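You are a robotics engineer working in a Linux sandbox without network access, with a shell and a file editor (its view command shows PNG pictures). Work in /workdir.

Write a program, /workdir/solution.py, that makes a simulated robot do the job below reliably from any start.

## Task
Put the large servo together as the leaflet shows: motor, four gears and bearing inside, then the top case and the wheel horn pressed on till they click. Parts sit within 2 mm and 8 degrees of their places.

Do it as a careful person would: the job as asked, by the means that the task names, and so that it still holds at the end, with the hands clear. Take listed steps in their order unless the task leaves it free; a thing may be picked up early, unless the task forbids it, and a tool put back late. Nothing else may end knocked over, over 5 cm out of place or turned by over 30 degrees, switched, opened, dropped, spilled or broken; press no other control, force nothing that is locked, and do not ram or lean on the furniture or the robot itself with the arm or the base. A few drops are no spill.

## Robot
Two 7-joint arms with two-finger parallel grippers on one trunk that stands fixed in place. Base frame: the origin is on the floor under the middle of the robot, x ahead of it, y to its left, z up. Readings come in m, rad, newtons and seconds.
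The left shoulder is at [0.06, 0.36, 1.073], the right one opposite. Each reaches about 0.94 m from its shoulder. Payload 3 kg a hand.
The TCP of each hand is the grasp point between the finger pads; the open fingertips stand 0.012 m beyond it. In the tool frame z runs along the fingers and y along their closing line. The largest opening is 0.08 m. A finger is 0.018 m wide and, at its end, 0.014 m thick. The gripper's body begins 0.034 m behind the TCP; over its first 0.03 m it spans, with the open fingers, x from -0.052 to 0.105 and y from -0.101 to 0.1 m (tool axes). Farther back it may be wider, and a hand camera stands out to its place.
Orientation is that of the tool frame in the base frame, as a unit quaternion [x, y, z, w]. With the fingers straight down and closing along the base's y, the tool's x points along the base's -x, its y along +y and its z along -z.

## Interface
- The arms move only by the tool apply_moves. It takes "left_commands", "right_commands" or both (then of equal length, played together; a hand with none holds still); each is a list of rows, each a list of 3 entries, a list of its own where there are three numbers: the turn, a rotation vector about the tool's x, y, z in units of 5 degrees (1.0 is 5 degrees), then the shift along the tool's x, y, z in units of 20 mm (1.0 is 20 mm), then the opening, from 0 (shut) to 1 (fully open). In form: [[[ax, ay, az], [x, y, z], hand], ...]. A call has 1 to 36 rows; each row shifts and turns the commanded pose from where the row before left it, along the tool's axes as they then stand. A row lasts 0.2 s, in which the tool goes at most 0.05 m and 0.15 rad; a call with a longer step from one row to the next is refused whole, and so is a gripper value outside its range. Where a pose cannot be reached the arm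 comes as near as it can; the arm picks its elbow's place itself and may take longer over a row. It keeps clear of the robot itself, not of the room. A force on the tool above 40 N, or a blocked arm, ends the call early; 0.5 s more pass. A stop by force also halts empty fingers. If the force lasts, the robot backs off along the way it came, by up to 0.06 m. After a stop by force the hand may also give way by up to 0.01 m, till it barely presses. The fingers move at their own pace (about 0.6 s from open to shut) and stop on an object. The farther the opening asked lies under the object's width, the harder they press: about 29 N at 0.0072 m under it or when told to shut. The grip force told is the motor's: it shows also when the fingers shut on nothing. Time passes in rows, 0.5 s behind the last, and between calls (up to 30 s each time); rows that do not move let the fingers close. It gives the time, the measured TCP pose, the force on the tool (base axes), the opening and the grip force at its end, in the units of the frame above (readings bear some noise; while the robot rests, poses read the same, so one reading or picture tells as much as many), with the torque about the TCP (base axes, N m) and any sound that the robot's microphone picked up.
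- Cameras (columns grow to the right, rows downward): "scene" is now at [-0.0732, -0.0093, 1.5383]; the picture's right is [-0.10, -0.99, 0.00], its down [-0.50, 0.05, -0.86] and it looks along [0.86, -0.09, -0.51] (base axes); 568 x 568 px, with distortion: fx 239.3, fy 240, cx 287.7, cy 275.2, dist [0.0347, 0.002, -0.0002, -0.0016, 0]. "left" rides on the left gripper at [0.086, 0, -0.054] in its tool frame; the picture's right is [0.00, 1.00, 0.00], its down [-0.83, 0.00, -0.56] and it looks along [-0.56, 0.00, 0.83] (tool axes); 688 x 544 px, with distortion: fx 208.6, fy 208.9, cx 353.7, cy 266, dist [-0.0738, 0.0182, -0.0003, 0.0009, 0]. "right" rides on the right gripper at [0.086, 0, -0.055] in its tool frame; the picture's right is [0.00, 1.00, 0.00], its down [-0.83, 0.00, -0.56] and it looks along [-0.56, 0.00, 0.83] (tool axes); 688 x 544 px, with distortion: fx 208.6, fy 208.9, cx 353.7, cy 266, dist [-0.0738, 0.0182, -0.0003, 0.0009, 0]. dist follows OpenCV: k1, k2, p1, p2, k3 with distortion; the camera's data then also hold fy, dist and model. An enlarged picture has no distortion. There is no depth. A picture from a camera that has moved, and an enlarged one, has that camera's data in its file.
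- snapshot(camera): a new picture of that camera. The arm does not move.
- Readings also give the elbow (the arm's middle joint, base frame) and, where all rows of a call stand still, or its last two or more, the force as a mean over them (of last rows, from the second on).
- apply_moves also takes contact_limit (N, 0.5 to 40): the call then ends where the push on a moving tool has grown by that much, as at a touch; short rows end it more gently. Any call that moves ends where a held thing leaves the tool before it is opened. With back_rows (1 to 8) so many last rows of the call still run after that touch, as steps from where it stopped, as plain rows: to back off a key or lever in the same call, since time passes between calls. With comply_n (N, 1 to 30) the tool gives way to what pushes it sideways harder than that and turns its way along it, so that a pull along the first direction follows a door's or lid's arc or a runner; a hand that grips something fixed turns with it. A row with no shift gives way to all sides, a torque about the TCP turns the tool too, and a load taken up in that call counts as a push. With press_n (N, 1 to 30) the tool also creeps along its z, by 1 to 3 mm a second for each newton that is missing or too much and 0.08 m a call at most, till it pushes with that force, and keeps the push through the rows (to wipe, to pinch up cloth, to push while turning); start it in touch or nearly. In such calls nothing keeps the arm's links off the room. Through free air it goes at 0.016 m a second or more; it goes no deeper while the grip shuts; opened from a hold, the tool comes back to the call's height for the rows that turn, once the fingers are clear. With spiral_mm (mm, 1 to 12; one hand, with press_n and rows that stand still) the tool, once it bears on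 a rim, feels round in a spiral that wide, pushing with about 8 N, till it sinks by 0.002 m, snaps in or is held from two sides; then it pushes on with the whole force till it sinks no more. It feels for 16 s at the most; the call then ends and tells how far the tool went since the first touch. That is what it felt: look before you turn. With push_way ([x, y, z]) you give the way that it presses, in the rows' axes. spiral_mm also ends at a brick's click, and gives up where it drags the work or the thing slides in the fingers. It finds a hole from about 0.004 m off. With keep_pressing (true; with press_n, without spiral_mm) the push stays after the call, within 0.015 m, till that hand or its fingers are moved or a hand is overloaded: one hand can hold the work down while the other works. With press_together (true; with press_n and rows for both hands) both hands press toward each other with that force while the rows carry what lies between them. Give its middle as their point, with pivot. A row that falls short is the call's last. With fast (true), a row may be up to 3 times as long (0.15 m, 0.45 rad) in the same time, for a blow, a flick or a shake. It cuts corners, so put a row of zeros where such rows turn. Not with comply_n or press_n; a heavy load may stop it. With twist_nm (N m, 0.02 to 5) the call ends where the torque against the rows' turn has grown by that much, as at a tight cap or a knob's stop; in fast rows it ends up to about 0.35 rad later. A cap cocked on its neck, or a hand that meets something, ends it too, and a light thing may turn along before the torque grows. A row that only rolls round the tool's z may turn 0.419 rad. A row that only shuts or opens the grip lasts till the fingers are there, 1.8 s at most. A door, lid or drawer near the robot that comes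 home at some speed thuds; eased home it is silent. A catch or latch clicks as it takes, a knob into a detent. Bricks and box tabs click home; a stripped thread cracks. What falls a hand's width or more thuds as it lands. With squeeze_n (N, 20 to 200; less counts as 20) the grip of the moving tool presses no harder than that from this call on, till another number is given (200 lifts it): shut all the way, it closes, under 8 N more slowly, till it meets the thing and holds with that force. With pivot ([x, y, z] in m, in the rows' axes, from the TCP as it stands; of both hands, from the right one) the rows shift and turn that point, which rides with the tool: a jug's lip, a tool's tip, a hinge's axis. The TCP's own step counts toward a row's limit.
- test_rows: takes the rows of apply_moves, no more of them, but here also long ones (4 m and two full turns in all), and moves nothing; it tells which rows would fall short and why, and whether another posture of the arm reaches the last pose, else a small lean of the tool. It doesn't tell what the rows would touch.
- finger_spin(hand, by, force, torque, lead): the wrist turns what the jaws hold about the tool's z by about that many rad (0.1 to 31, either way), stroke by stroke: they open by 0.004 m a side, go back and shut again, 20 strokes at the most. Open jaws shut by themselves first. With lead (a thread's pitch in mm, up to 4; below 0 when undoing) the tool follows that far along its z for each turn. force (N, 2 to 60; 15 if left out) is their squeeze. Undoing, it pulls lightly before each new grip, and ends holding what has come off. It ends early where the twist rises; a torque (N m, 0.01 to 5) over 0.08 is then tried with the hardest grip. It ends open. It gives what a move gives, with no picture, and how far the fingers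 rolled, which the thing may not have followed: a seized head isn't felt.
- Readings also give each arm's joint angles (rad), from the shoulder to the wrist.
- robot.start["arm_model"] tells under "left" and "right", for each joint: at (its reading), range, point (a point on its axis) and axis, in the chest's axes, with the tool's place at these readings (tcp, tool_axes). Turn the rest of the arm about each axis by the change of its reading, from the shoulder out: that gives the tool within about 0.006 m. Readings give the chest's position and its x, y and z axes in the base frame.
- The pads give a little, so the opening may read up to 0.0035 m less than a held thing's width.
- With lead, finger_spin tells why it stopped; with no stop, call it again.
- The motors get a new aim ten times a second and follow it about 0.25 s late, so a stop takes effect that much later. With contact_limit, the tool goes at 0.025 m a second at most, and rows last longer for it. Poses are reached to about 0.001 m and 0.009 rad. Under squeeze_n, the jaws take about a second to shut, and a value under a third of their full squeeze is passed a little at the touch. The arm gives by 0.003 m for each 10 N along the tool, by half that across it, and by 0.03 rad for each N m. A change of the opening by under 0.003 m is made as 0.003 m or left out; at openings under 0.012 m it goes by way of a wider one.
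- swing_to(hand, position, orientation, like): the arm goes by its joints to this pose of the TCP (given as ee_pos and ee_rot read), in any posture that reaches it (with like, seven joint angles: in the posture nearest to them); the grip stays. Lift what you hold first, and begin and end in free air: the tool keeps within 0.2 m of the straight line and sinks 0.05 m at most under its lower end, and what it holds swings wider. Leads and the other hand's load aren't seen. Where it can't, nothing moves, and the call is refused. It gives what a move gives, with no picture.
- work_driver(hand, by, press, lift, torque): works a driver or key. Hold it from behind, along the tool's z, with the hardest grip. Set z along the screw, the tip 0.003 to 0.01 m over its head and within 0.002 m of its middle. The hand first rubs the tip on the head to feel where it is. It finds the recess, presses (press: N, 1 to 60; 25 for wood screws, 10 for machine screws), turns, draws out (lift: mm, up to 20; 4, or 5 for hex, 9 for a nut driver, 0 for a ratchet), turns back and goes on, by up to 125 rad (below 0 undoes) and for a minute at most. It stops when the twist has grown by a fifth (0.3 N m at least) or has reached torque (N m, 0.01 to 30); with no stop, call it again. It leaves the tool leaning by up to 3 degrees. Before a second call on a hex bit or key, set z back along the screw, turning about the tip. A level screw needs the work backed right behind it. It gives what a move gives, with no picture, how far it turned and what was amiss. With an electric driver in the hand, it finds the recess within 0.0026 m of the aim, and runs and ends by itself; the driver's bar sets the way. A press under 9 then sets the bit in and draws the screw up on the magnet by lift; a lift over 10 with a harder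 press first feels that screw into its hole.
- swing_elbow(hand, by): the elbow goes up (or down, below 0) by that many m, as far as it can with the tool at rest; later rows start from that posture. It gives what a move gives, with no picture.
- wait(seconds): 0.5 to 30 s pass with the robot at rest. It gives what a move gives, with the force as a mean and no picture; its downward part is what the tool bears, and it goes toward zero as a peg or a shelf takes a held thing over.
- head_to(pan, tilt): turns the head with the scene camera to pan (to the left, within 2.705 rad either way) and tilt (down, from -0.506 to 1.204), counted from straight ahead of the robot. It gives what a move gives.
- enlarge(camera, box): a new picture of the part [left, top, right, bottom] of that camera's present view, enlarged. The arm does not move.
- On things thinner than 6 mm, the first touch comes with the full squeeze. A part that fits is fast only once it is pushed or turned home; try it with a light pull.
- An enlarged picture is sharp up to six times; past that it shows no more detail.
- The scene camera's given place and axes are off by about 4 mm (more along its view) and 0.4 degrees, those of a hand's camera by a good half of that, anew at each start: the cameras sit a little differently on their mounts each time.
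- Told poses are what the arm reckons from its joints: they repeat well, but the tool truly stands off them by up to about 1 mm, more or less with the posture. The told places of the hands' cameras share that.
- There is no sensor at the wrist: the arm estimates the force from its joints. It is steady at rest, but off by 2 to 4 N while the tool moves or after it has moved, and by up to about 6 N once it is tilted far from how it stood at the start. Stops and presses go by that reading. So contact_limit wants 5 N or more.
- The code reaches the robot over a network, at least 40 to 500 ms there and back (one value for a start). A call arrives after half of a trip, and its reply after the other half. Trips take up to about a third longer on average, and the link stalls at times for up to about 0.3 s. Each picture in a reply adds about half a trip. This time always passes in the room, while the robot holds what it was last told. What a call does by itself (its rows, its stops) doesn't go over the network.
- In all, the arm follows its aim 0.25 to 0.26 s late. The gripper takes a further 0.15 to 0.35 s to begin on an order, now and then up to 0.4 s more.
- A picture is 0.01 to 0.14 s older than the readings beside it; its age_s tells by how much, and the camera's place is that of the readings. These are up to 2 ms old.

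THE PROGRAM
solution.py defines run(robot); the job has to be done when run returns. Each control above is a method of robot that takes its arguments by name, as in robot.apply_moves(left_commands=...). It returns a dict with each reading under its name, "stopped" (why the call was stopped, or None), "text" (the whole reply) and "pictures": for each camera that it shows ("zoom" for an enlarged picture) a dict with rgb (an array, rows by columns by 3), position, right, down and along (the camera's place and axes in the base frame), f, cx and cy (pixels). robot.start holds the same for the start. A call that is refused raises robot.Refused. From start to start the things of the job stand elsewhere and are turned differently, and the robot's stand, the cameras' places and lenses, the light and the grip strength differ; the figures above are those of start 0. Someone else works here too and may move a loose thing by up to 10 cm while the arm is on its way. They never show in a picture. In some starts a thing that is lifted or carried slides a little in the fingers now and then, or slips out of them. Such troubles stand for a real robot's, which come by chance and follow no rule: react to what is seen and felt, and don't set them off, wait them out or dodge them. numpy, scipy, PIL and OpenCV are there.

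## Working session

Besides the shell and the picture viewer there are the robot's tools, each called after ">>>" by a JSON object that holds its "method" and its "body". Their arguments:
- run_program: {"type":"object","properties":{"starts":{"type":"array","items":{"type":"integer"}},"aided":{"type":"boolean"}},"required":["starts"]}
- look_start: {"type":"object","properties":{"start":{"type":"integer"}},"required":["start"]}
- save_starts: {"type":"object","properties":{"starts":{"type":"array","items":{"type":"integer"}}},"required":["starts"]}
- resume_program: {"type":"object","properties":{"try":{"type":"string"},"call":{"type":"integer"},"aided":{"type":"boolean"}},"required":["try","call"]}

Start 0 reads:
t: 0.0
left_ee_pos: [0.6266, 0.3006, 1.106]
left_ee_rot: [0.0, 1.0, 0.0, 0.0]
left_ft_force: [0.0, 0.0, 0.0]
left_ft_torque: [0.0, 0.0, 0.0]
left_opening: 0.0799
left_gripper_force: 0.1
left_joint angles: [0.101, 0.042, 0.003, 1.927, 0.0, 1.173, 0.105]
left_elbow: [0.155, 0.35, 1.3849]
right_ee_pos: [0.4696, -0.2067, 1.008]
right_ee_rot: [0.001, 1.0, 0.0, -0.001]
right_ft_force: [0.0, 0.0, 0.0]
right_ft_torque: [0.0, 0.0, 0.0]
right_opening: 0.0799
right_gripper_force: 0.0
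right_joint angles: [0.216, -0.25, 0.14, 2.517, 0.045, 0.873, 0.325]
right_elbow: [0.059, -0.3478, 1.399]
chest position: [-0.0002, 0.0, 1.0732]
chest axes: [[1.0, 0.0, 0.0], [0.0, 1.0, 0.0], [0.0, 0.0, 1.0]]
head pan, tilt: [-0.101, 0.531]
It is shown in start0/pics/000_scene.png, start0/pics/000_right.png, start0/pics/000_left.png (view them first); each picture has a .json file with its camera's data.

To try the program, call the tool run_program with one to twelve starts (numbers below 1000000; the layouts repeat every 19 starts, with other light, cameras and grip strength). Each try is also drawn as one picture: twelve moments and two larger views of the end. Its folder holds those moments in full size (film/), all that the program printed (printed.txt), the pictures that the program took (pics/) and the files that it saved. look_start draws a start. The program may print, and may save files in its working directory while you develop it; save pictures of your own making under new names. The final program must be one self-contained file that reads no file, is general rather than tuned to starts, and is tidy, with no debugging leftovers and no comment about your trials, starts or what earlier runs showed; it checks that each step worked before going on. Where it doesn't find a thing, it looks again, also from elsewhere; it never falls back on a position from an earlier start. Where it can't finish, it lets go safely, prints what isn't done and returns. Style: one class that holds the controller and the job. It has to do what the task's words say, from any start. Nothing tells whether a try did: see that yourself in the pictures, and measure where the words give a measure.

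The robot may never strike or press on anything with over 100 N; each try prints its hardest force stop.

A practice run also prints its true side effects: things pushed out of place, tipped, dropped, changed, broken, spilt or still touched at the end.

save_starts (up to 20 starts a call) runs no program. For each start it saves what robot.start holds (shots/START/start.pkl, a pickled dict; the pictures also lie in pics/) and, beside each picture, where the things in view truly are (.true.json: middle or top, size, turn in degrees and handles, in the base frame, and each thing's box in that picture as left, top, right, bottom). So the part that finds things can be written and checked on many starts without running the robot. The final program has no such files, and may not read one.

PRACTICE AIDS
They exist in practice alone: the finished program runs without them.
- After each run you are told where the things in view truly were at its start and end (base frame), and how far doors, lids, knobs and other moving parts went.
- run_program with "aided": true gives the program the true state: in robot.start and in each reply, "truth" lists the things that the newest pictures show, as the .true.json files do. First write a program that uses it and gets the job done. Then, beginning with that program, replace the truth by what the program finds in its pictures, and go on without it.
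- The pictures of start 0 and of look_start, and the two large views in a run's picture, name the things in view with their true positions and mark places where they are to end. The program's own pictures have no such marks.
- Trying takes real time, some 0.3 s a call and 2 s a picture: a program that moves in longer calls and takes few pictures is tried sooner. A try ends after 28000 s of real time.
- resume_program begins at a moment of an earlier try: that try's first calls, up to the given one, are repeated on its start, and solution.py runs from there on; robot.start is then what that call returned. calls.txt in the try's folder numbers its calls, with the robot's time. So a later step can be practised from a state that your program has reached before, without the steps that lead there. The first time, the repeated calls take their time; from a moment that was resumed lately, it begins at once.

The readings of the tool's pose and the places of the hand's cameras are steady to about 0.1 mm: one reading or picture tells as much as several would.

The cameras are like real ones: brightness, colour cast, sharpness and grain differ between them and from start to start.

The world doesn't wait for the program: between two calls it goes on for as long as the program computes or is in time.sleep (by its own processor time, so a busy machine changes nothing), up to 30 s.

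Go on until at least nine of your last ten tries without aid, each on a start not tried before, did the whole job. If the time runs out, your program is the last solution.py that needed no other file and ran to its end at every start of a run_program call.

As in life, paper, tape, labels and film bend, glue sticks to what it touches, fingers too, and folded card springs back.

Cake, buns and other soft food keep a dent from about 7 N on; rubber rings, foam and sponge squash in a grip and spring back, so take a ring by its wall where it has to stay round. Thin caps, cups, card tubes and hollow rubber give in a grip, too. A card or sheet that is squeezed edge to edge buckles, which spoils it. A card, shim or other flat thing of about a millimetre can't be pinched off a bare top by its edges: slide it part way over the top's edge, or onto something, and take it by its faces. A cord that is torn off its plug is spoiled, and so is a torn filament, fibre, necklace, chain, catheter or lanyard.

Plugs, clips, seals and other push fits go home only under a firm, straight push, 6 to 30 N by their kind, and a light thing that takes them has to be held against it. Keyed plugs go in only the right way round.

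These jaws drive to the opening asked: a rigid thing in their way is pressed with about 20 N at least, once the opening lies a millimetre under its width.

```bash
cd /workdir; ls -laR . | head -50; cat start0/pics/*.json; nproc; free -g; python3 -c "import sys,numpy,scipy,cv2,PIL;print(sys.version,numpy.__version__,scipy.__version__,cv2.__version__,PIL.__version__)"
```

```text
.:
total 16
drwxr-xr-x  4 agent agent 4096 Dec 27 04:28 .
drwxr-xr-x 22 root  root  4096 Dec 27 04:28 ..
drwxr-xr-x  2 agent agent 4096 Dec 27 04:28 pics
drwxr-xr-x  3 agent agent 4096 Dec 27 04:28 start0

./pics:
total 8
drwxr-xr-x 2 agent agent 4096 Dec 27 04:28 .
drwxr-xr-x 4 agent agent 4096 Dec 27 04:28 ..

./start0:
total 12
drwxr-xr-x 3 agent agent 4096 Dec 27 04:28 .
drwxr-xr-x 4 agent agent 4096 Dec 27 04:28 ..
drwxr-xr-x 2 agent agent 4096 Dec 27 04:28 pics

./start0/pics:
total 1492
drwxr-xr-x 2 agent agent   4096 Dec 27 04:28 .
drwxr-xr-x 3 agent agent   4096 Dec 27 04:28 ..
-rw-r--r-- 1 agent agent    274 Jan  1  1970 000_left.json
-rw-r--r-- 1 agent agent 555969 Jan  1  1970 000_left.png
-rw-r--r-- 1 agent agent    276 Jan  1  1970 000_right.json
-rw-r--r-- 1 agent agent 539598 Jan  1  1970 000_right.png
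-rw-r--r-- 1 agent agent    279 Jan  1  1970 000_scene.json
-rw-r--r-- 1 agent agent 409184 Jan  1  1970 000_scene.png
{"position": [0.5419, 0.3009, 1.1601], "right": [0.0002, 1.0, 0.0008], "down": [0.8263, -0.0006, 0.5632], "along": [0.5632, 0.0005, -0.8263], "f": 208.6, "cx": 353.7, "cy": 266.0, "fy": 208.9, "dist": [-0.0738, 0.0182, -0.0003, 0.0009, 0], "model": "radial", "age_s": 0.039}{"position": [0.3839, -0.2065, 1.0624], "right": [0.0018, 1.0, 0.0005], "down": [0.8278, -0.0018, 0.5611], "along": [0.5611, -0.0006, -0.8278], "f": 208.6, "cx": 353.7, "cy": 266.0, "fy": 208.9, "dist": [-0.0738, 0.0182, -0.0003, 0.0009, 0], "model": "radial", "age_s": 0.029}{"position": [-0.0732, -0.0093, 1.5383], "right": [-0.1019, -0.9948, 0.0], "down": [-0.5036, 0.0516, -0.8624], "along": [0.8579, -0.0879, -0.5063], "f": 239.3, "cx": 287.7, "cy": 275.2, "fy": 240.0, "dist": [0.0347, 0.002, -0.0002, -0.0016, 0], "model": "radial", "age_s": 0.025}2
               total        used        free      shared  buff/cache   available
Mem:               3           0           3           0           0           3
Swap:              0           0           0
3.13.15 (main, Aug  5 2026, 12:25:43) [GCC 15.3.0] 2.3.5 1.16.1 4.12.0 12.3.0
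```

View /workdir/start0/pics/000_scene.png

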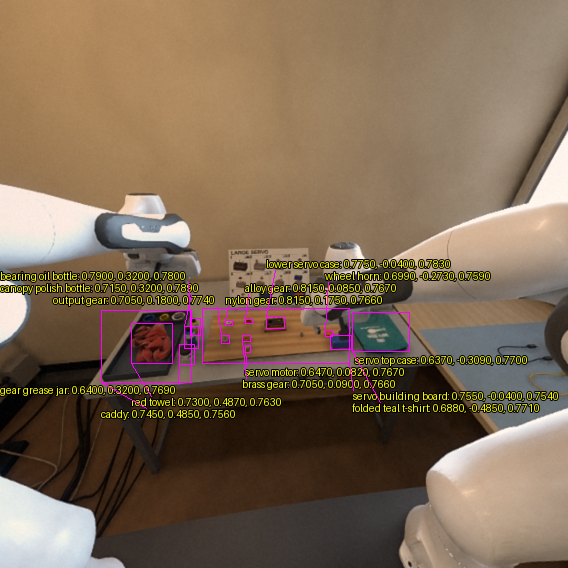

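View /workdir/start0/pics/000_right.png

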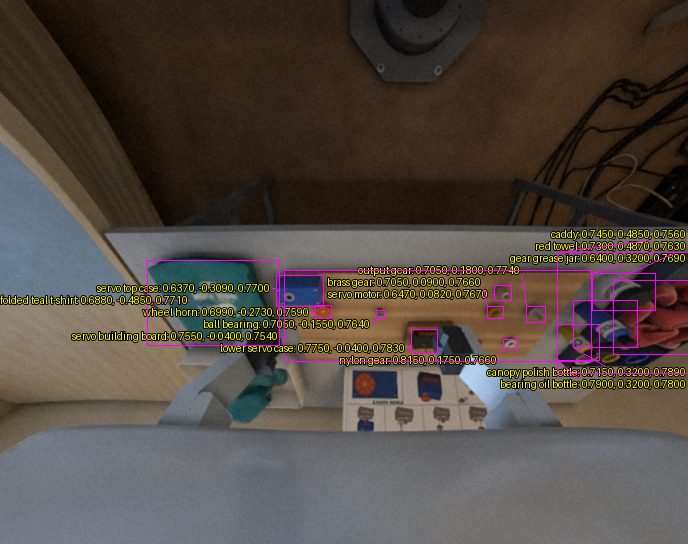

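View /workdir/start0/pics/000_left.png

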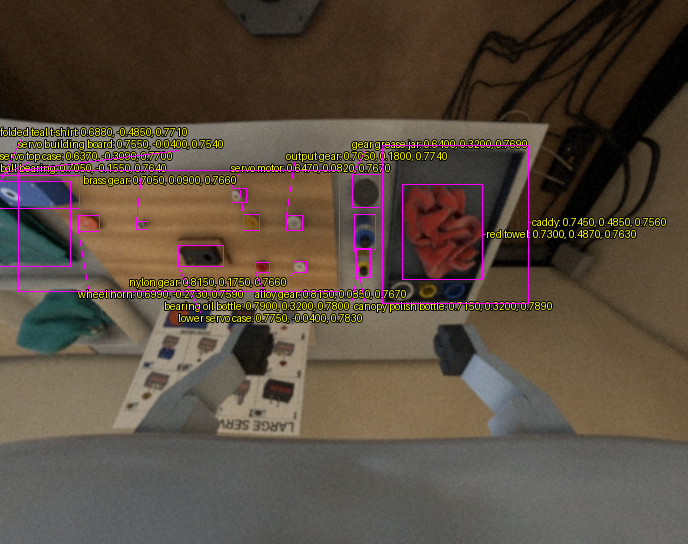

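>>> {"method": "save_starts", "body": {"starts": [0,1,2,3,4,5,6,7,8,9,10,11,12,13,14,15,16,17,18]}}

```text
shots/0: start.pkl, pics/000_scene.true.json, pics/000_right.true.json, pics/000_left.true.json
shots/1: start.pkl, pics/000_scene.true.json, pics/000_right.true.json, pics/000_left.true.json
shots/2: start.pkl, pics/000_scene.true.json, pics/000_right.true.json, pics/000_left.true.json
shots/3: start.pkl, pics/000_scene.true.json, pics/000_right.true.json, pics/000_left.true.json
shots/4: start.pkl, pics/000_scene.true.json, pics/000_right.true.json, pics/000_left.true.json
shots/5: start.pkl, pics/000_scene.true.json, pics/000_right.true.json, pics/000_left.true.json
shots/6: start.pkl, pics/000_scene.true.json, pics/000_right.true.json, pics/000_left.true.json
shots/7: start.pkl, pics/000_scene.true.json, pics/000_right.true.json, pics/000_left.true.json
shots/8: start.pkl, pics/000_scene.true.json, pics/000_right.true.json, pics/000_left.true.json
shots/9: start.pkl, pics/000_scene.true.json, pics/000_right.true.json, pics/000_left.true.json
shots/10: start.pkl, pics/000_scene.true.json, pics/000_right.true.json, pics/000_left.true.json
shots/11: start.pkl, pics/000_scene.true.json, pics/000_right.true.json, pics/000_left.true.json
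shots/12: start.pkl, pics/000_scene.true.json, pics/000_right.true.json, pics/000_left.true.json
shots/13: start.pkl, pics/000_scene.true.json, pics/000_right.true.json, pics/000_left.true.json
shots/14: start.pkl, pics/000_scene.true.json, pics/000_right.true.json, pics/000_left.true.json
shots/15: start.pkl, pics/000_scene.true.json, pics/000_right.true.json, pics/000_left.true.json
shots/16: start.pkl, pics/000_scene.true.json, pics/000_right.true.json, pics/000_left.true.json
shots/17: start.pkl, pics/000_scene.true.json, pics/000_right.true.json, pics/000_left.true.json
shots/18: start.pkl, pics/000_scene.true.json, pics/000_right.true.json, pics/000_left.true.json
```

```bash
cd /workdir; python3 -c "
import json
d=json.load(open('shots/0/pics/000_right.true.json'))
print(type(d))
for x in (d if isinstance(d,list) else d.items()): print(x)
import pickle
s=pickle.load(open('shots/0/start.pkl','rb'))
for k,v in s.items():
    if k=='pictures': print({c:list(p.keys()) for c,p in v.items()})
    else: print(k,v)
"
```

```text
<class 'dict'>
('time_s', 0.0)
('things', [{'name': 'servo motor', 'centre': [0.647, 0.082, 0.767], 'size': [0.018, 0.018, 0.03], 'yaw': 14.0, 'tilt': 0, 'foot_top_z': [0.752, 0.782], 'box': [494, 285, 511, 300]}, {'name': 'nylon gear', 'centre': [0.815, 0.175, 0.766], 'size': [0.027, 0.026, 0.011], 'yaw': -90.0, 'tilt': 0, 'foot_top_z': [0.76, 0.771], 'box': [503, 339, 517, 348]}, {'name': 'brass gear', 'centre': [0.705, 0.09, 0.766], 'size': [0.031, 0.029, 0.012], 'yaw': -90.0, 'tilt': 0, 'foot_top_z': [0.76, 0.772], 'box': [487, 306, 503, 318]}, {'name': 'alloy gear', 'centre': [0.815, 0.085, 0.767], 'size': [0.029, 0.027, 0.013], 'yaw': -90.0, 'tilt': 0, 'foot_top_z': [0.76, 0.773]}, {'name': 'output gear', 'centre': [0.705, 0.18, 0.774], 'size':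 [0.029, 0.027, 0.028], 'yaw': -90.0, 'tilt': 0, 'foot_top_z': [0.76, 0.788], 'box': [526, 306, 545, 322]}, {'name': 'ball bearing', 'centre': [0.705, -0.155, 0.764], 'size': [0.016, 0.015, 0.007], 'yaw': -90.0, 'tilt': 0, 'foot_top_z': [0.76, 0.767], 'box': [376, 310, 384, 318]}, {'name': 'servo top case', 'centre': [0.637, -0.309, 0.77], 'size': [0.076, 0.042, 0.036], 'yaw': -89.0, 'tilt': 0, 'foot_top_z': [0.752, 0.788], 'box': [276, 275, 323, 306]}, {'name': 'wheel horn', 'centre': [0.699, -0.273, 0.759], 'size': [0.034, 0.034, 0.014], 'yaw': 45.0, 'tilt': 0, 'foot_top_z': [0.752, 0.765], 'box': [315, 305, 331, 318]}, {'name': 'canopy polish bottle', 'centre': [0.715, 0.32, 0.789], 'size': [0.038, 0.038, 0.099], 'yaw': -90.0, 'tilt': 0, 'foot_top_z': [0.74, 0.839], 'box': [573, 300, 637, 347]}, {'name': 'gear grease jar', 'centre': [0.64, 0.32, 0.769], 'size': [0.046, 0.046, 0.059], 'yaw': -90.0, 'tilt': 0, 'foot_top_z': [0.74, 0.799], 'box': [592, 273, 655, 310]}, {'name': 'bearing oil bottle', 'centre': [0.79, 0.32, 0.78], 'size': [0.029, 0.029, 0.08], 'yaw': -90.0, 'tilt': 0, 'foot_top_z': [0.74, 0.82], 'box': [557, 324, 599, 360]}, {'name': 'red towel', 'centre': [0.73, 0.487, 0.763], 'corners': [[0.777, 0.589, 0.752], [0.644, 0.513, 0.746], [0.66, 0.4, 0.754], [0.849, 0.49, 0.758]], 'top_z': 0.799, 'own_corners': [[0.682, 0.47, 0.745], [0.672, 0.405, 0.746], [0.792, 0.502, 0.745], [0.777, 0.589, 0.752]], 'lies_open': 0.21, 'box': [613, 280, 739, 354]}, {'name': 'servo building board', 'centre': [0.755, -0.04, 0.754], 'size': [0.6, 0.29, 0.028], 'yaw': -90.0, 'tilt': 0, 'foot_top_z': [0.74, 0.768], 'box': [284, 270, 591, 361]}, {'name': 'lower servo case', 'centre': [0.775, -0.04, 0.783], 'size': [0.076, 0.042, 0.062], 'yaw': -90.0, 'tilt': 0, 'foot_top_z': [0.752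, 0.814], 'box': [411, 329, 437, 353]}, {'name': 'caddy', 'centre': [0.745, 0.485, 0.756], 'size': [0.216, 0.35, 0.032], 'yaw': -90.0, 'tilt': 0, 'foot_top_z': [0.74, 0.772], 'box': [557, 252, 741, 373]}, {'name': 'folded teal t-shirt', 'centre': [0.688, -0.485, 0.771], 'size': [0.215, 0.244, 0.021], 'yaw': -89.0, 'tilt': 0, 'foot_top_z': [0.761, 0.781], 'box': [147, 260, 279, 345]}])
stopped None
text t: 0.0
left_ee_pos: [0.6266, 0.3006, 1.106]
left_ee_rot: [0.0, 1.0, 0.0, 0.0]
left_ft_force: [0.0, 0.0, 0.0]
left_ft_torque: [0.0, 0.0, 0.0]
left_opening: 0.0799
left_gripper_force: 0.1
left_joint angles: [0.101, 0.042, 0.003, 1.927, 0.0, 1.173, 0.105]
left_elbow: [0.155, 0.35, 1.3849]
right_ee_pos: [0.4696, -0.2067, 1.008]
right_ee_rot: [0.001, 1.0, 0.0, -0.001]
right_ft_force: [0.0, 0.0, 0.0]
right_ft_torque: [0.0, 0.0, 0.0]
right_opening: 0.0799
right_gripper_force: 0.0
right_joint angles: [0.216, -0.25, 0.14, 2.517, 0.045, 0.873, 0.325]
right_elbow: [0.059, -0.3478, 1.399]
chest position: [-0.0002, 0.0, 1.0732]
chest axes: [[1.0, 0.0, 0.0], [0.0, 1.0, 0.0], [0.0, 0.0, 1.0]]
head pan, tilt: [-0.101, 0.531]
t 0.0
left_ee_pos [0.6266, 0.3006, 1.106]
left_ee_rot [0.0, 1.0, 0.0, 0.0]
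left_ft_force [0.0, 0.0, 0.0]
left_ft_torque [0.0, 0.0, 0.0]
left_opening 0.0799
left_gripper_force 0.1
left_joint angles [0.101, 0.042, 0.003, 1.927, 0.0, 1.173, 0.105]
left_elbow [0.155, 0.35, 1.3849]
right_ee_pos [0.4696, -0.2067, 1.008]
right_ee_rot [0.001, 1.0, 0.0, -0.001]
right_ft_force [0.0, 0.0, 0.0]
right_ft_torque [0.0, 0.0, 0.0]
right_opening 0.0799
right_gripper_force 0.0
right_joint angles [0.216, -0.25, 0.14, 2.517, 0.045, 0.873, 0.325]
right_elbow [0.059, -0.3478, 1.399]
chest position [-0.0002, 0.0, 1.0732]
chest axes [[1.0, 0.0, 0.0], [0.0, 1.0, 0.0], [0.0, 0.0, 1.0]]
head pan, tilt [-0.101, 0.531]
{'scene': ['position', 'right', 'down', 'along', 'f', 'cx', 'cy', 'fy', 'dist', 'model', 'age_s', 'rgb'], 'right': ['position', 'right', 'down', 'along', 'f', 'cx', 'cy', 'fy', 'dist', 'model', 'age_s', 'rgb'], 'left': ['position', 'right', 'down', 'along', 'f', 'cx', 'cy', 'fy', 'dist', 'model', 'age_s', 'rgb']}
arm_model {'left': {'at': [0.1021, 0.04119, 0.00279, 1.92667, -0.00052, 1.17304, 0.10524], 'range': [[-2.86234, 2.86234], [-1.72788, 1.72788], [-2.86234, 2.86234], [0.10472, 3.03687], [-2.86234, 2.86234], [-0.57596, 3.12414], [-3.64774, 2.07694]], 'point': [[0.06, 0.36, 0.0], [0.06, 0.36, 0.0], [0.0729, 0.3587, 0.3157], [0.1549, 0.3501, 0.3123], [0.5388, 0.3097, 0.2399], [0.5388, 0.3097, 0.2399], [0.6264, 0.3005, 0.133]], 'axis': [[0.0, 0.0, -1.0], [0.1018, 0.9948, 0.0], [-0.041, 0.0042, -0.9992], [0.1045, 0.9945, -0.0001], [-0.9171, 0.0964, 0.3868], [0.1048, 0.9945, 0.0004], [-0.0007, -0.0004, 1.0]], 'slides': [False, False, False, False, False, False, False], 'tcp': [0.6265, 0.3006, 0.033], 'tool_axes': [[-1.0, -0.0003, -0.0007], [-0.0003, 1.0, 0.0004], [0.0007, 0.0004, -1.0]]}, 'right': {'at': [0.21642, -0.24888, 0.14015, 2.51729, 0.04555, 0.87319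, 0.32376], 'range': [[-2.86234, 2.86234], [-1.72788, 1.72788], [-2.86234, 2.86234], [0.10472, 3.03687], [-2.86234, 2.86234], [-0.57596, 3.12414], [-3.64774, 2.07694]], 'point': [[0.06, -0.36, 0.0], [0.06, -0.36, 0.0], [-0.016, -0.3767, 0.3063], [0.0588, -0.3484, 0.3264], [0.3866, -0.2347, 0.1422], [0.3866, -0.2347, 0.1422], [0.4698, -0.2068, 0.0351]], 'axis': [[0.0, 0.0, 1.0], [-0.2147, 0.9767, 0.0], [-0.2405, -0.0529, 0.9692], [-0.3449, 0.938, -0.0344], [0.7255, 0.2431, -0.6438], [-0.3174, 0.9483, 0.0005], [-0.0019, -0.0001, -1.0]], 'slides': [False, False, False, False, False, False, False], 'tcp': [0.4696, -0.2068, -0.0649], 'tool_axes': [[-1.0, 0.0009, 0.0019], [0.0009, 1.0, -0.0001], [-0.0019, -0.0001, -1.0]]}}
```

```bash
cd /workdir; cat > tab.py <<'E'
import json,glob,pickle,sys
names=['servo building board','lower servo case','servo motor','nylon gear','brass gear','alloy gear','output gear','ball bearing','servo top case','wheel horn']
def truth(s):
    T={}
    for c in ['scene','right','left']:
        for t in json.load(open(f'shots/{s}/pics/000_{c}.true.json'))['things']: T[t['name']]=t
    return T
if __name__=='__main__':
  for s in range(19):
    T=truth(s); st=pickle.load(open(f'shots/{s}/start.pkl','rb'))
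    print(s,'L',st['left_ee_pos'],'R',st['right_ee_pos'],'chest',st['chest position'], 'head',st['head pan, tilt'])
    print('   ',' | '.join(f"{n.split()[0][:4] if n.split()[0]!='servo' else n.split()[1][:4]} {T[n]['centre'][0]:.3f},{T[n]['centre'][1]:.3f},{T[n]['centre'][2]:.3f} {T[n]['yaw']:.0f}" for n in names if n in T))
    print('    other:',[n for n in T if n not in names])
E
python3 tab.py
```

```text
0 L [0.6266, 0.3006, 1.106] R [0.4696, -0.2067, 1.008] chest [-0.0002, 0.0, 1.0732] head [-0.101, 0.531]
    buil 0.755,-0.040,0.754 -90 | lowe 0.775,-0.040,0.783 -90 | moto 0.647,0.082,0.767 14 | nylo 0.815,0.175,0.766 -90 | bras 0.705,0.090,0.766 -90 | allo 0.815,0.085,0.767 -90 | outp 0.705,0.180,0.774 -90 | ball 0.705,-0.155,0.764 -90 | top 0.637,-0.309,0.770 -89 | whee 0.699,-0.273,0.759 45
    other: ['canopy polish bottle', 'gear grease jar', 'bearing oil bottle', 'red towel', 'caddy', 'folded teal t-shirt']
1 L [0.4453, 0.2663, 1.0999] R [0.5142, -0.1379, 1.0487] chest [0.0001, -0.0001, 1.073] head [-0.082, 0.887]
    buil 0.755,0.010,0.754 -90 | lowe 0.775,0.010,0.783 -90 | moto 0.870,0.022,0.767 62 | nylo 0.815,0.225,0.766 -90 | bras 0.705,0.140,0.766 -90 | allo 0.815,0.135,0.767 -90 | outp 0.705,0.230,0.774 -90 | ball 0.705,-0.105,0.764 -90 | top 0.619,-0.183,0.770 80 | whee 0.708,-0.263,0.759 92
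    other: ['gear grease jar', 'canopy polish bottle', 'folded teal t-shirt']
2 L [0.5018, 0.1519, 1.085] R [0.4828, -0.2029, 1.0491] chest [-0.0001, -0.0002, 1.073] head [-0.012, 0.869]
    buil 0.755,-0.040,0.754 -90 | lowe 0.775,-0.040,0.783 -90 | moto 0.659,-0.153,0.767 147 | nylo 0.815,0.175,0.766 -90 | bras 0.705,0.090,0.766 -90 | allo 0.815,0.085,0.767 -90 | outp 0.705,0.180,0.774 -90 | ball 0.705,-0.155,0.764 -90 | top 0.868,-0.248,0.770 -123 | whee 0.673,-0.267,0.759 -132
    other: ['gear grease jar', 'canopy polish bottle', 'folded teal t-shirt']
3 L [0.5121, 0.2633, 1.0237] R [0.55, -0.1931, 1.0919] chest [-0.0001, -0.0, 1.073] head [-0.187, 0.682]
    buil 0.755,0.010,0.754 -90 | lowe 0.775,0.010,0.783 -90 | moto 0.830,-0.144,0.767 -131 | nylo 0.815,0.225,0.766 -90 | bras 0.705,0.140,0.766 -90 | allo 0.815,0.135,0.767 -90 | outp 0.705,0.230,0.774 -90 | ball 0.705,-0.105,0.764 -90 | top 0.808,-0.254,0.770 -62 | whee 0.625,-0.230,0.759 -53
    other: ['gear grease jar', 'canopy polish bottle', 'bearing oil bottle', 'folded teal t-shirt', 'red towel']
4 L [0.5737, 0.2462, 1.0108] R [0.5544, -0.2358, 1.1043] chest [0.0001, 0.0002, 1.0731] head [0.061, 0.841]
    buil 0.755,-0.040,0.754 -90 | lowe 0.775,-0.040,0.783 -90 | moto 0.668,0.130,0.767 153 | nylo 0.815,0.175,0.766 -90 | bras 0.705,0.090,0.766 -90 | allo 0.815,0.085,0.767 -90 | outp 0.705,0.180,0.774 -90 | ball 0.705,-0.155,0.764 -90 | top 0.777,-0.284,0.770 -136 | whee 0.682,-0.322,0.759 80
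    other: ['gear grease jar', 'canopy polish bottle', 'bearing oil bottle', 'red towel', 'caddy', 'folded teal t-shirt']
5 L [0.5752, 0.2404, 1.0586] R [0.6054, -0.2404, 1.0865] chest [-0.0001, 0.0001, 1.0731] head [-0.065, 0.747]
    buil 0.755,0.010,0.754 -90 | lowe 0.775,0.010,0.783 -90 | moto 0.627,0.083,0.767 154 | nylo 0.815,0.225,0.766 -90 | bras 0.705,0.140,0.766 -90 | allo 0.815,0.135,0.767 -90 | outp 0.705,0.230,0.774 -90 | ball 0.705,-0.105,0.764 -90 | top 0.819,-0.167,0.770 -72 | whee 0.716,-0.275,0.759 -63
    other: ['gear grease jar', 'canopy polish bottle', 'bearing oil bottle', 'folded teal t-shirt', 'red towel']
6 L [0.4953, 0.2838, 1.0328] R [0.6263, -0.2615, 1.0634] chest [0.0001, -0.0002, 1.0731] head [0.087, 0.948]
    buil 0.755,0.010,0.754 -90 | lowe 0.775,0.010,0.783 -90 | moto 0.754,0.215,0.767 -93 | nylo 0.815,0.225,0.766 -90 | bras 0.705,0.140,0.766 -90 | allo 0.815,0.135,0.767 -90 | outp 0.705,0.230,0.774 -90 | ball 0.705,-0.105,0.764 -90 | top 0.612,-0.228,0.770 -80 | whee 0.760,-0.251,0.759 135
    other: ['gear grease jar', 'canopy polish bottle', 'folded teal t-shirt', 'bearing oil bottle', 'red towel']
7 L [0.4809, 0.1878, 1.1098] R [0.5149, -0.2221, 1.1049] chest [0.0002, 0.0, 1.073] head [0.014, 0.616]
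    moto 0.858,-0.159,0.767 132 | nylo 0.815,0.225,0.766 -90 | bras 0.705,0.140,0.766 -90 | allo 0.815,0.135,0.767 -90 | outp 0.705,0.230,0.774 -90 | ball 0.705,-0.105,0.764 -90 | top 0.631,-0.214,0.770 160 | whee 0.762,-0.276,0.759 -141
    other: ['gear grease jar', 'folded teal t-shirt', 'canopy polish bottle']
8 L [0.4733, 0.2399, 1.0149] R [0.5168, -0.2185, 1.0788] chest [0.0001, -0.0001, 1.0731] head [-0.12, 0.668]
    moto 0.697,-0.015,0.767 -57 | nylo 0.815,0.225,0.766 -90 | bras 0.705,0.140,0.766 -90 | allo 0.815,0.135,0.767 -90 | outp 0.705,0.230,0.774 -90 | ball 0.705,-0.105,0.764 -90 | top 0.813,-0.249,0.770 -25 | whee 0.614,-0.192,0.759 -38
    other: ['gear grease jar', 'canopy polish bottle', 'folded teal t-shirt', 'bearing oil bottle']
9 L [0.4874, 0.181, 1.0852] R [0.4973, -0.2317, 1.0931] chest [0.0, -0.0, 1.073] head [-0.009, 0.679]
    moto 0.639,0.080,0.767 -155 | nylo 0.815,0.225,0.766 -90 | bras 0.705,0.140,0.766 -90 | allo 0.815,0.135,0.767 -90 | outp 0.705,0.230,0.774 -90 | ball 0.705,-0.105,0.764 -90 | top 0.692,-0.279,0.770 -180 | whee 0.804,-0.252,0.759 -23
    other: ['gear grease jar', 'canopy polish bottle', 'folded teal t-shirt']
10 L [0.6116, 0.1934, 1.0947] R [0.5625, -0.2863, 1.0058] chest [0.0001, 0.0003, 1.0731] head [-0.073, 0.735]
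    buil 0.755,0.010,0.754 -90 | lowe 0.775,0.010,0.783 -90 | moto 0.888,-0.127,0.767 108 | nylo 0.815,0.225,0.766 -90 | bras 0.705,0.140,0.766 -90 | allo 0.815,0.135,0.767 -90 | outp 0.705,0.230,0.774 -90 | ball 0.705,-0.105,0.764 -90 | top 0.827,-0.264,0.770 -17 | whee 0.825,-0.179,0.759 133
    other: ['folded teal t-shirt', 'gear grease jar', 'canopy polish bottle', 'bearing oil bottle']
11 L [0.5264, 0.2937, 1.0092] R [0.4964, -0.2311, 1.0035] chest [-0.0, -0.0, 1.073] head [0.11, 0.7]
    lowe 0.775,0.010,0.783 -90 | moto 0.843,-0.029,0.767 59 | nylo 0.815,0.225,0.766 -90 | bras 0.705,0.140,0.766 -90 | allo 0.815,0.135,0.767 -90 | outp 0.705,0.230,0.774 -90 | ball 0.705,-0.105,0.764 -90 | top 0.752,-0.217,0.770 -173 | whee 0.614,-0.212,0.759 177
    other: ['gear grease jar', 'canopy polish bottle', 'bearing oil bottle', 'folded teal t-shirt', 'red towel', 'caddy']
12 L [0.5049, 0.2931, 1.0154] R [0.6084, -0.2625, 1.05] chest [0.0, 0.0001, 1.0729] head [-0.075, 0.702]
    buil 0.755,0.010,0.754 -90 | lowe 0.775,0.010,0.783 -90 | moto 0.686,0.057,0.767 -127 | nylo 0.815,0.225,0.766 -90 | bras 0.705,0.140,0.766 -90 | allo 0.815,0.135,0.767 -90 | outp 0.705,0.230,0.774 -90 | ball 0.705,-0.105,0.764 -90 | top 0.843,-0.224,0.770 -157 | whee 0.641,-0.222,0.759 -159
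    other: ['gear grease jar', 'canopy polish bottle', 'folded teal t-shirt', 'bearing oil bottle', 'red towel']
13 L [0.4867, 0.297, 1.1014] R [0.6599, -0.225, 1.0804] chest [0.0001, -0.0001, 1.073] head [0.082, 0.726]
    buil 0.755,0.060,0.754 -90 | lowe 0.775,0.060,0.783 -90 | moto 0.822,0.076,0.767 126 | nylo 0.815,0.275,0.766 -90 | bras 0.705,0.190,0.766 -90 | allo 0.815,0.185,0.767 -90 | outp 0.705,0.280,0.774 -90 | ball 0.705,-0.055,0.764 -90 | top 0.741,-0.160,0.770 27 | whee 0.720,-0.228,0.759 1
    other: ['folded teal t-shirt', 'gear grease jar', 'canopy polish bottle']
14 L [0.4534, 0.2848, 1.0848] R [0.6501, -0.1383, 1.0089] chest [0.0001, -0.0, 1.0731] head [-0.044, 0.744]
    buil 0.755,0.010,0.754 -90 | lowe 0.775,0.010,0.783 -90 | moto 0.661,0.201,0.767 -36 | nylo 0.815,0.225,0.766 -90 | bras 0.705,0.140,0.766 -90 | allo 0.815,0.135,0.767 -90 | outp 0.705,0.230,0.774 -90 | ball 0.705,-0.105,0.764 -90 | top 0.632,-0.202,0.770 -120 | whee 0.749,-0.194,0.759 -17
    other: ['gear grease jar', 'folded teal t-shirt', 'canopy polish bottle']
15 L [0.5372, 0.3006, 1.0494] R [0.5814, -0.2161, 1.0879] chest [-0.0001, -0.0001, 1.0729] head [0.017, 0.855]
    lowe 0.775,0.010,0.783 -90 | moto 0.622,-0.031,0.767 -65 | nylo 0.815,0.225,0.766 -90 | bras 0.705,0.140,0.766 -90 | allo 0.815,0.135,0.767 -90 | outp 0.705,0.230,0.774 -90 | ball 0.705,-0.105,0.764 -90 | top 0.754,-0.184,0.770 84 | whee 0.614,-0.169,0.759 173
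    other: ['gear grease jar', 'canopy polish bottle', 'bearing oil bottle', 'folded teal t-shirt', 'red towel', 'caddy']
16 L [0.5992, 0.3082, 1.0052] R [0.4913, -0.1742, 1.0456] chest [0.0002, -0.0002, 1.0731] head [0.112, 0.661]
    buil 0.755,-0.040,0.754 -90 | lowe 0.775,-0.040,0.783 -90 | moto 0.868,0.016,0.767 -160 | nylo 0.815,0.175,0.766 -90 | bras 0.705,0.090,0.766 -90 | allo 0.815,0.085,0.767 -90 | outp 0.705,0.180,0.774 -90 | ball 0.705,-0.155,0.764 -90 | top 0.765,-0.229,0.770 51 | whee 0.691,-0.217,0.759 178
    other: ['gear grease jar', 'canopy polish bottle', 'bearing oil bottle', 'red towel', 'caddy']
17 L [0.5416, 0.2265, 1.024] R [0.5989, -0.251, 1.0225] chest [0.0001, 0.0002, 1.073] head [-0.178, 0.644]
    buil 0.755,0.010,0.754 -90 | lowe 0.775,0.010,0.783 -90 | moto 0.889,-0.061,0.767 142 | nylo 0.815,0.225,0.766 -90 | bras 0.705,0.140,0.766 -90 | allo 0.815,0.135,0.767 -90 | outp 0.705,0.230,0.774 -90 | ball 0.705,-0.105,0.764 -90 | top 0.815,-0.256,0.770 -76 | whee 0.626,-0.257,0.759 -62
    other: ['gear grease jar', 'folded teal t-shirt', 'canopy polish bottle', 'bearing oil bottle', 'red towel']
18 L [0.6284, 0.2882, 1.0671] R [0.525, -0.1031, 1.0756] chest [-0.0001, 0.0, 1.0731] head [0.026, 0.756]
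    buil 0.755,0.060,0.754 -90 | lowe 0.775,0.060,0.783 -90 | moto 0.898,0.129,0.767 -40 | nylo 0.815,0.275,0.766 -90 | bras 0.705,0.190,0.766 -90 | allo 0.815,0.185,0.767 -90 | outp 0.705,0.280,0.774 -90 | ball 0.705,-0.055,0.764 -90 | top 0.807,-0.208,0.770 71 | whee 0.681,-0.227,0.759 149
    other: ['canopy polish bottle', 'gear grease jar', 'bearing oil bottle', 'red towel', 'folded teal t-shirt']
```

```bash
mkdir -p /workdir/dev; cd /workdir; cat > dev/base.py <<'E'
import numpy as np, cv2, pickle
from scipy.spatial.transform import Rotation as Rot

def down(yaw=0.0, pitch=0.0):
    """tool down, turned by yaw about base z; pitch leans about the tool's y"""
    return Rot.from_euler('z', yaw, degrees=True) * Rot.from_quat([0, 1, 0, 0]) * Rot.from_euler('y', pitch, degrees=True)

class Base:
    def __init__(s, robot):
        s.r = robot; s.last = robot.start; s.n = 0
        s.open = {h: min(1.0, s.last[h + '_opening'] / 0.08) for h in ('left', 'right')}
    def pose(s, h):
        return np.array(s.last[h + '_ee_pos']), Rot.from_quat(s.last[h + '_ee_rot'])
    def rows(s, h, p, R, o, step=0.04, turn=0.12, frm=None):
        p0, R0 = frm or s.pose(h)
        rv = (R0.inv() * R).as_rotvec()
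        n = int(max(1, np.ceil(np.linalg.norm(p - p0) / step), np.ceil(np.linalg.norm(rv) / turn)))
        out = []
        for i in range(n):
            Ri = R0 * Rot.from_rotvec(rv * i / n)
            out.append([list(map(float, np.degrees(rv / n) / 5)), list(map(float, Ri.inv().apply((p - p0) / n) / 0.02)), float(o)])
        return out
    def go(s, h, p=None, R=None, o=None, step=0.04, turn=0.12, hold=0, **kw):
        p0, R0 = s.pose(h)
        p = p0 if p is None else np.array(p, float); R = R0 if R is None else R
        if o is not None: s.open[h] = o
        rows = s.rows(h, p, R, s.open[h], step, turn) + [[[0, 0, 0], [0, 0, 0], float(s.open[h])]] * hold
        for i in range(0, len(rows), 36):
            s.last = s.r.apply_moves(**{h + '_commands': rows[i:i + 36]}, **kw)
            if s.last['stopped']: print('stopped', s.last['stopped']); break
        q, Q = s.pose(h)
        print(h, 'at', q.round(4), 'err', ((q - p) * 1000).round(1), 'rot err', np.degrees((R.inv() * Q).as_rotvec()).round(2), 'F', s.last[h + '_ft_force'], 'open', s.last[h + '_opening'], s.last[h + '_gripper_force'])
        return s.last
    def project(s, pic, P):
        d = np.array(P, float) - pic['position']
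        x, y, z = d @ pic['right'], d @ pic['down'], d @ pic['along']
        x, y = x / z, y / z
        k = pic.get('dist') or [0] * 5
        r2 = x * x + y * y; g = 1 + k[0] * r2 + k[1] * r2 * r2
        return np.array([pic['cx'] + pic['f'] * (x * g + 2 * k[2] * x * y + k[3] * (r2 + 2 * x * x)), pic['cy'] + pic.get('fy', pic['f']) * (y * g + k[2] * (r2 + 2 * y * y) + 2 * k[3] * x * y)])
    def save(s, name, pic):
        cv2.imwrite(name + '.png', pic['rgb'][..., ::-1])
        pickle.dump(dict(pic=pic, st={k: v for k, v in s.last.items() if k != 'pictures'}), open(name + '.pkl', 'wb'))
    def snap(s, cam, name=None):
        r = s.r.snapshot(camera=cam); pic = r['pictures'][cam]
        if name: s.save(name, pic)
        return pic
    def zoom(s, cam, pic, P, half, name=None):
        u, v = s.project(pic, P)
        H, W = pic['rgb'].shape[:2]
        u = np.clip(u, half, W - half); v = np.clip(v, half, H - half)
        r = s.r.enlarge(camera=cam, box=[int(u - half), int(v - half), int(u + half), int(v + half)])
        z = r['pictures']['zoom']
        if name: s.save(name, z)
        return z
E
cat > dev/e1.py <<'E'
def run(robot):
    b = Base(robot)
    print([m for m in dir(robot) if not m.startswith('_')])
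    r = robot.enlarge(camera='scene', box=[225, 240, 320, 335])
    print(r['text']); print({k: (v if k != 'rgb' else v.shape) for k, v in r['pictures']['zoom'].items()})
    b.save('leaf_scene', r['pictures']['zoom'])
    r = b.go('left', [0.80, 0.08, 0.98], down(0, -35))
    print(r['text'], list(r['pictures']), list(r))
    p = b.snap('left', 'leaf_left')
    r = robot.enlarge(camera='left', box=[200, 50, 500, 350]); b.save('leaf_z', r['pictures']['zoom'])
    print(r['text']); print({k: (v if k != 'rgb' else v.shape) for k, v in r['pictures']['zoom'].items()})
E
cat dev/base.py dev/e1.py > solution.py
```

```text
(no output)
```

>>> {"method": "run_program", "body": {"starts": [0]}}

```text
start 0: the program ran to its end; ended at 3 s after 4 calls; force stops 0; side effects: none; picture: runs/002_start0/film.png
truly, at the start (base frame, m): servo motor middle [0.647, 0.082, 0.767], turned 14.0 degrees; nylon gear middle [0.815, 0.175, 0.766], turned -90.0 degrees; brass gear middle [0.705, 0.09, 0.766], turned -90.0 degrees; alloy gear middle [0.815, 0.085, 0.767], turned -90.0 degrees; output gear middle [0.705, 0.18, 0.774], turned -90.0 degrees; ball bearing middle [0.705, -0.155, 0.764], turned -90.0 degrees; servo top case middle [0.637, -0.309, 0.77], turned -89.0 degrees; wheel horn middle [0.699, -0.273, 0.759], turned 45.0 degrees; canopy polish bottle middle [0.715, 0.32, 0.789], turned -90.0 degrees; gear grease jar middle [0.64, 0.32, 0.769], turned -90.0 degrees; bearing oil bottle middle [0.79, 0.32, 0.78], turned -90.0 degrees; red towel middle [0.73, 0.487, 0.763], its own corners [[0.682, 0.47, 0.745], [0.672, 0.405, 0.746], [0.792, 0.502, 0.745], [0.777, 0.589, 0.752]], 21% lying open; servo building board middle [0.755, -0.04,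 0.754], turned -90.0 degrees; lower servo case middle [0.775, -0.04, 0.783], turned -90.0 degrees; caddy middle [0.745, 0.485, 0.756], turned -90.0 degrees; folded teal t-shirt middle [0.688, -0.485, 0.771], turned -89.0 degrees
truly, at the end (base frame, m): servo motor middle [0.647, 0.082, 0.767], turned 14.0 degrees; nylon gear middle [0.815, 0.175, 0.766], turned -90.0 degrees; brass gear middle [0.705, 0.09, 0.766], turned -90.0 degrees; alloy gear middle [0.815, 0.085, 0.767], turned -90.0 degrees; output gear middle [0.705, 0.18, 0.774], turned -90.0 degrees; ball bearing middle [0.705, -0.155, 0.764], turned -90.0 degrees; servo top case middle [0.637, -0.309, 0.77], turned -89.0 degrees; wheel horn middle [0.699, -0.273, 0.759], turned 45.0 degrees; lower servo case middle [0.775, -0.04, 0.783], turned -90.0 degrees; servo building board middle [0.755, -0.04, 0.754], turned -90.0 degrees; servo leaflet middle [1.039, -0.03, 0.873], turned -92.0 degrees; bearing oil bottle middle [0.79, 0.32, 0.78], turned -90.0 degrees; canopy polish bottle middle [0.715, 0.32, 0.789], turned -90.0 degrees; gear grease jar middle [0.64, 0.32, 0.769], turned -90.0 degrees; folded teal t-shirt middle [0.688, -0.485, 0.771], turned -89.0 degrees; folded teal t-shirt middle [0.697, -0.492, 0.75], turned -91.0 degrees
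['Refused', 'start']
6.00 times; it has an f, cx and cy of its own
{'position': array([-0.0732, -0.0093,  1.5383]), 'right': array([-0.1019, -0.9948,  0.    ]), 'down': array([-0.5036,  0.0516, -0.8624]), 'along': array([ 0.8579, -0.0879, -0.5063]), 'f': 1435.5, 'cx': 374.4, 'cy': 210.6, 'age_s': 0.038, 'rgb': (568, 568, 3)}
left at [0.8    0.0802 0.9805] err [0.  0.2 0.5] rot err [-0.25 -0.06 -0.04] F [-1.0, 0.2, 0.8] open 0.0799 0.0
t: 3.1
left_ee_pos: [0.8, 0.0802, 0.9805]
left_ee_rot: [-0.001, 0.953, 0.002, 0.301]
left_ft_force: [-1.0, 0.2, 0.8]
left_ft_torque: [-0.24, -0.25, -0.25]
left_opening: 0.0799
left_gripper_force: 0.0
left_joint angles: [0.452, 0.635, -0.106, 1.587, -0.436, 0.384, 0.75]
left_elbow: [0.2922, 0.2571, 1.2791]
right_ee_pos: [0.4697, -0.2066, 1.0079]
right_ee_rot: [0.0, 1.0, 0.0, -0.001]
right_ft_force: [-0.1, -0.3, 0.4]
right_ft_torque: [0.16, -0.15, -0.1]
right_opening: 0.0799
right_gripper_force: 0.0
right_joint angles: [0.216, -0.248, 0.14, 2.517, 0.045, 0.873, 0.325]
right_elbow: [0.059, -0.3478, 1.399]
left joints allow a turn about the tool's z of: [4.712, -2.094]
chest position: [-0.0002, 0.0, 1.0732]
chest axes: [[1.0, 0.0, 0.0], [0.0, 1.0, 0.0], [0.0, 0.0, 1.0]]
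head pan, tilt: [-0.101, 0.531] [] ['stopped', 'text', 't', 'left_ee_pos', 'left_ee_rot', 'left_ft_force', 'left_ft_torque', 'left_opening', 'left_gripper_force', 'left_joint angles', 'left_elbow', 'right_ee_pos', 'right_ee_rot', 'right_ft_force', 'right_ft_torque', 'right_opening', 'right_gripper_force', 'right_joint angles', 'right_elbow', "left joints allow a turn about the tool's z of", 'chest position', 'chest axes', 'head pan, tilt', 'pictures']
1.69 times; it has an f, cx and cy of its own
{'position': array([0.6993, 0.0806, 0.9753]), 'right': array([-0.0036,  1.    ,  0.003 ]), 'down': array([ 0.3533, -0.0014,  0.9355]), 'along': array([ 0.9355,  0.0044, -0.3533]), 'f': 351.6, 'cx': 351.7, 'cy': 392.8, 'age_s': 0.033, 'rgb': (541, 688, 3)}
```

```bash
cd /workdir; ls runs/002_start0 runs/002_start0/pics; cat runs/002_start0/calls.txt
```

```text
runs/002_start0:
calls.txt
film
film.png
leaf_left.pkl
leaf_left.png
leaf_scene.pkl
leaf_scene.png
leaf_z.pkl
leaf_z.png
pics
printed.txt
solution.py

runs/002_start0/pics:
000_left.json
000_left.png
000_right.json
000_right.png
000_scene.json
000_scene.png
001_zoom.json
001_zoom.png
003_left.json
003_left.png
004_zoom.json
004_zoom.png
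1 0.1 s enlarge
2 3.1 s apply_moves
3 3.2 s snapshot
4 3.3 s enlarge
```

View /workdir/runs/002_start0/leaf_scene.png

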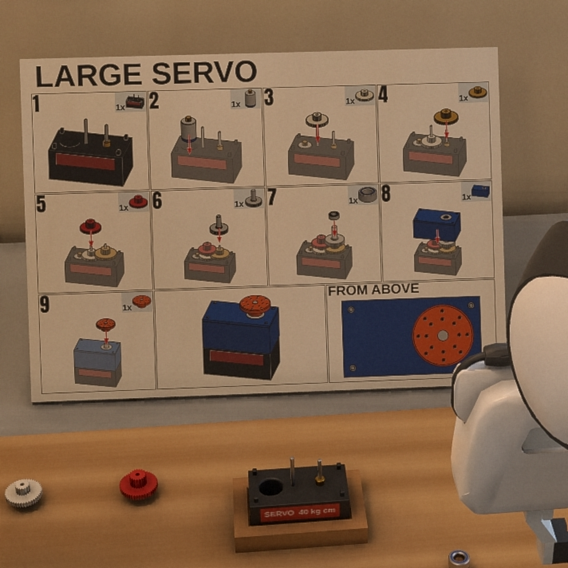

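```bash
cd /workdir; cat > dev/e1.py <<'E'
def run(robot):
    b = Base(robot)
    r = b.go('left', [0.88, -0.03, 0.92], down(0, -45))
    p = b.snap('left', 'leaf_left')
    for i, (y, z) in enumerate([(0.05, 0.92), (-0.11, 0.92), (0.05, 0.83), (-0.11, 0.83)]):
        b.zoom('left', p, [1.04, y, z], 80, f'leaf_{i}')
    b.go('left', [0.775, -0.04, 0.87], down(0))
    p = b.snap('left', 'case_full'); b.zoom('left', p, [0.775, -0.04, 0.79], 80, 'case_a')
    b.go('left', [0.83, -0.04, 0.87], down(0, 20))
    p = b.snap('left', 'case_full2'); b.zoom('left', p, [0.775, -0.04, 0.79], 90, 'case_b')
    for n, P in dict(motor=[0.647, 0.082, 0.767], nylon=[0.815, 0.175, 0.766], brass=[0.705, 0.09, 0.766], alloy=[0.815, 0.085, 0.767], output=[0.705, 0.18, 0.774]).items():
        b.go('left', [P[0], P[1], 0.86], down(0))
        b.go('left', [P[0], P[1], 0.81], down(0))
        p = b.snap('left'); b.zoom('left', p, P, 46, n)
        b.go('left', [P[0], P[1], 0.86], down(0))
    b.go('left', [0.6, 0.3, 1.0], down(0))
    for n, P in dict(bearing=[0.705, -0.155, 0.764], top=[0.637, -0.309, 0.77], horn=[0.699, -0.273, 0.759]).items():
        b.go('right', [P[0], P[1], 0.86], down(0))
        b.go('right', [P[0], P[1], 0.82], down(0))
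        p = b.snap('right', n + '_full'); b.zoom('right', p, P, 90 if n == 'top' else 46, n)
        b.go('right', [P[0], P[1], 0.86], down(0))
E
cat dev/base.py dev/e1.py > solution.py
```

```text
(no output)
```

>>> {"method": "run_program", "body": {"starts": [0]}}

```text
start 0: the program crashed; ended at 3 s after 2 calls; force stops 0; side effects: none; picture: runs/003_start0/film.png
truly, at the start (base frame, m): servo motor middle [0.647, 0.082, 0.767], turned 14.0 degrees; nylon gear middle [0.815, 0.175, 0.766], turned -90.0 degrees; brass gear middle [0.705, 0.09, 0.766], turned -90.0 degrees; alloy gear middle [0.815, 0.085, 0.767], turned -90.0 degrees; output gear middle [0.705, 0.18, 0.774], turned -90.0 degrees; ball bearing middle [0.705, -0.155, 0.764], turned -90.0 degrees; servo top case middle [0.637, -0.309, 0.77], turned -89.0 degrees; wheel horn middle [0.699, -0.273, 0.759], turned 45.0 degrees; canopy polish bottle middle [0.715, 0.32, 0.789], turned -90.0 degrees; gear grease jar middle [0.64, 0.32, 0.769], turned -90.0 degrees; bearing oil bottle middle [0.79, 0.32, 0.78], turned -90.0 degrees; red towel middle [0.73, 0.487, 0.763], its own corners [[0.682, 0.47, 0.745], [0.672, 0.405, 0.746], [0.792, 0.502, 0.745], [0.777, 0.589, 0.752]], 21% lying open; servo building board middle [0.755, -0.04, 0.754], turned -90.0 degrees; lower servo case middle [0.775, -0.04, 0.783], turned -90.0 degrees; caddy middle [0.745, 0.485, 0.756], turned -90.0 degrees; folded teal t-shirt middle [0.688, -0.485, 0.771], turned -89.0 degrees
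truly, at the end (base frame, m): servo motor middle [0.647, 0.082, 0.767], turned 14.0 degrees; nylon gear middle [0.815, 0.175, 0.766], turned -90.0 degrees; brass gear middle [0.705, 0.09, 0.766], turned -90.0 degrees; output gear middle [0.705, 0.18, 0.774], turned -90.0 degrees; ball bearing middle [0.705, -0.155, 0.764], turned -90.0 degrees; servo top case middle [0.637, -0.309, 0.77], turned -89.0 degrees; wheel horn middle [0.699, -0.273, 0.759], turned 45.0 degrees; servo leaflet middle [1.039, -0.03, 0.873], turned -92.0 degrees; lower servo case middle [0.775, -0.04, 0.783], turned -90.0 degrees; servo building board middle [0.755, -0.04, 0.754], turned -90.0 degrees; bearing oil bottle middle [0.79, 0.32, 0.78], turned -90.0 degrees; canopy polish bottle middle [0.715, 0.32, 0.789], turned -90.0 degrees; folded teal t-shirt middle [0.688, -0.485, 0.771], turned -89.0 degrees; folded teal t-shirt middle [0.697, -0.492, 0.75], turned -91.0 degrees; gear grease jar middle [0.64, 0.32, 0.769], turned -90.0 degrees
left at [ 0.88   -0.0297  0.9198] err [ 0.   0.3 -0.2] rot err [-0.26 -0.03 -0.02] F [-2.2, -0.1, 1.0] open 0.0799 0.0
Traceback (most recent call last):
  File "solution.py", line 61, in run
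    b.zoom('left', p, [1.04, y, z], 80, f'leaf_{i}')
    ~~~~~~^^^^^^^^^^^^^^^^^^^^^^^^^^^^^^^^^^^^^^^^^^
  File "solution.py", line 49, in zoom
    u, v = s.project(pic, P)
           ~~~~~~~~~^^^^^^^^
  File "solution.py", line 38, in project
    k = pic.get('dist') or [0] * 5
        ^^^^^^^^^^^^^^^^^^^^^^^^^^
ValueError: The truth value of an array with more than one element is ambiguous. Use a.any() or a.all()
```

```bash
cd /workdir; sed -i "s/k = pic.get('dist') or \[0\] \* 5/k = pic.get('dist', [0] * 5)/" dev/base.py; cat dev/base.py dev/e1.py > solution.py
cat > dev/tile.py <<'E'
import sys, cv2, numpy as np
def tile(files, out, cols=2, w=None, rot=False):
    ims=[cv2.imread(f) if isinstance(f,str) else f for f in files]
    if rot: ims=[i[::-1,::-1].copy() for i in ims]
    w=w or ims[0].shape[1]
    ims=[cv2.resize(i,(w,int(i.shape[0]*w/i.shape[1])),interpolation=cv2.INTER_AREA if i.shape[1]>w else cv2.INTER_CUBIC) for i in ims]
    h=max(i.shape[0] for i in ims); rows=-(-len(ims)//cols)
    T=np.zeros((rows*h,cols*w,3),np.uint8)
    for k,i in enumerate(ims): T[k//cols*h:k//cols*h+i.shape[0],k%cols*w:k%cols*w+w]=i
    cv2.imwrite(out,T)
if __name__=='__main__':
    a=sys.argv[1:]; rot='-r' in a; a=[x for x in a if x!='-r']
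    tile(a[3:],a[0],int(a[1]),int(a[2]) or None,rot)
E
```

```text
(no output)
```

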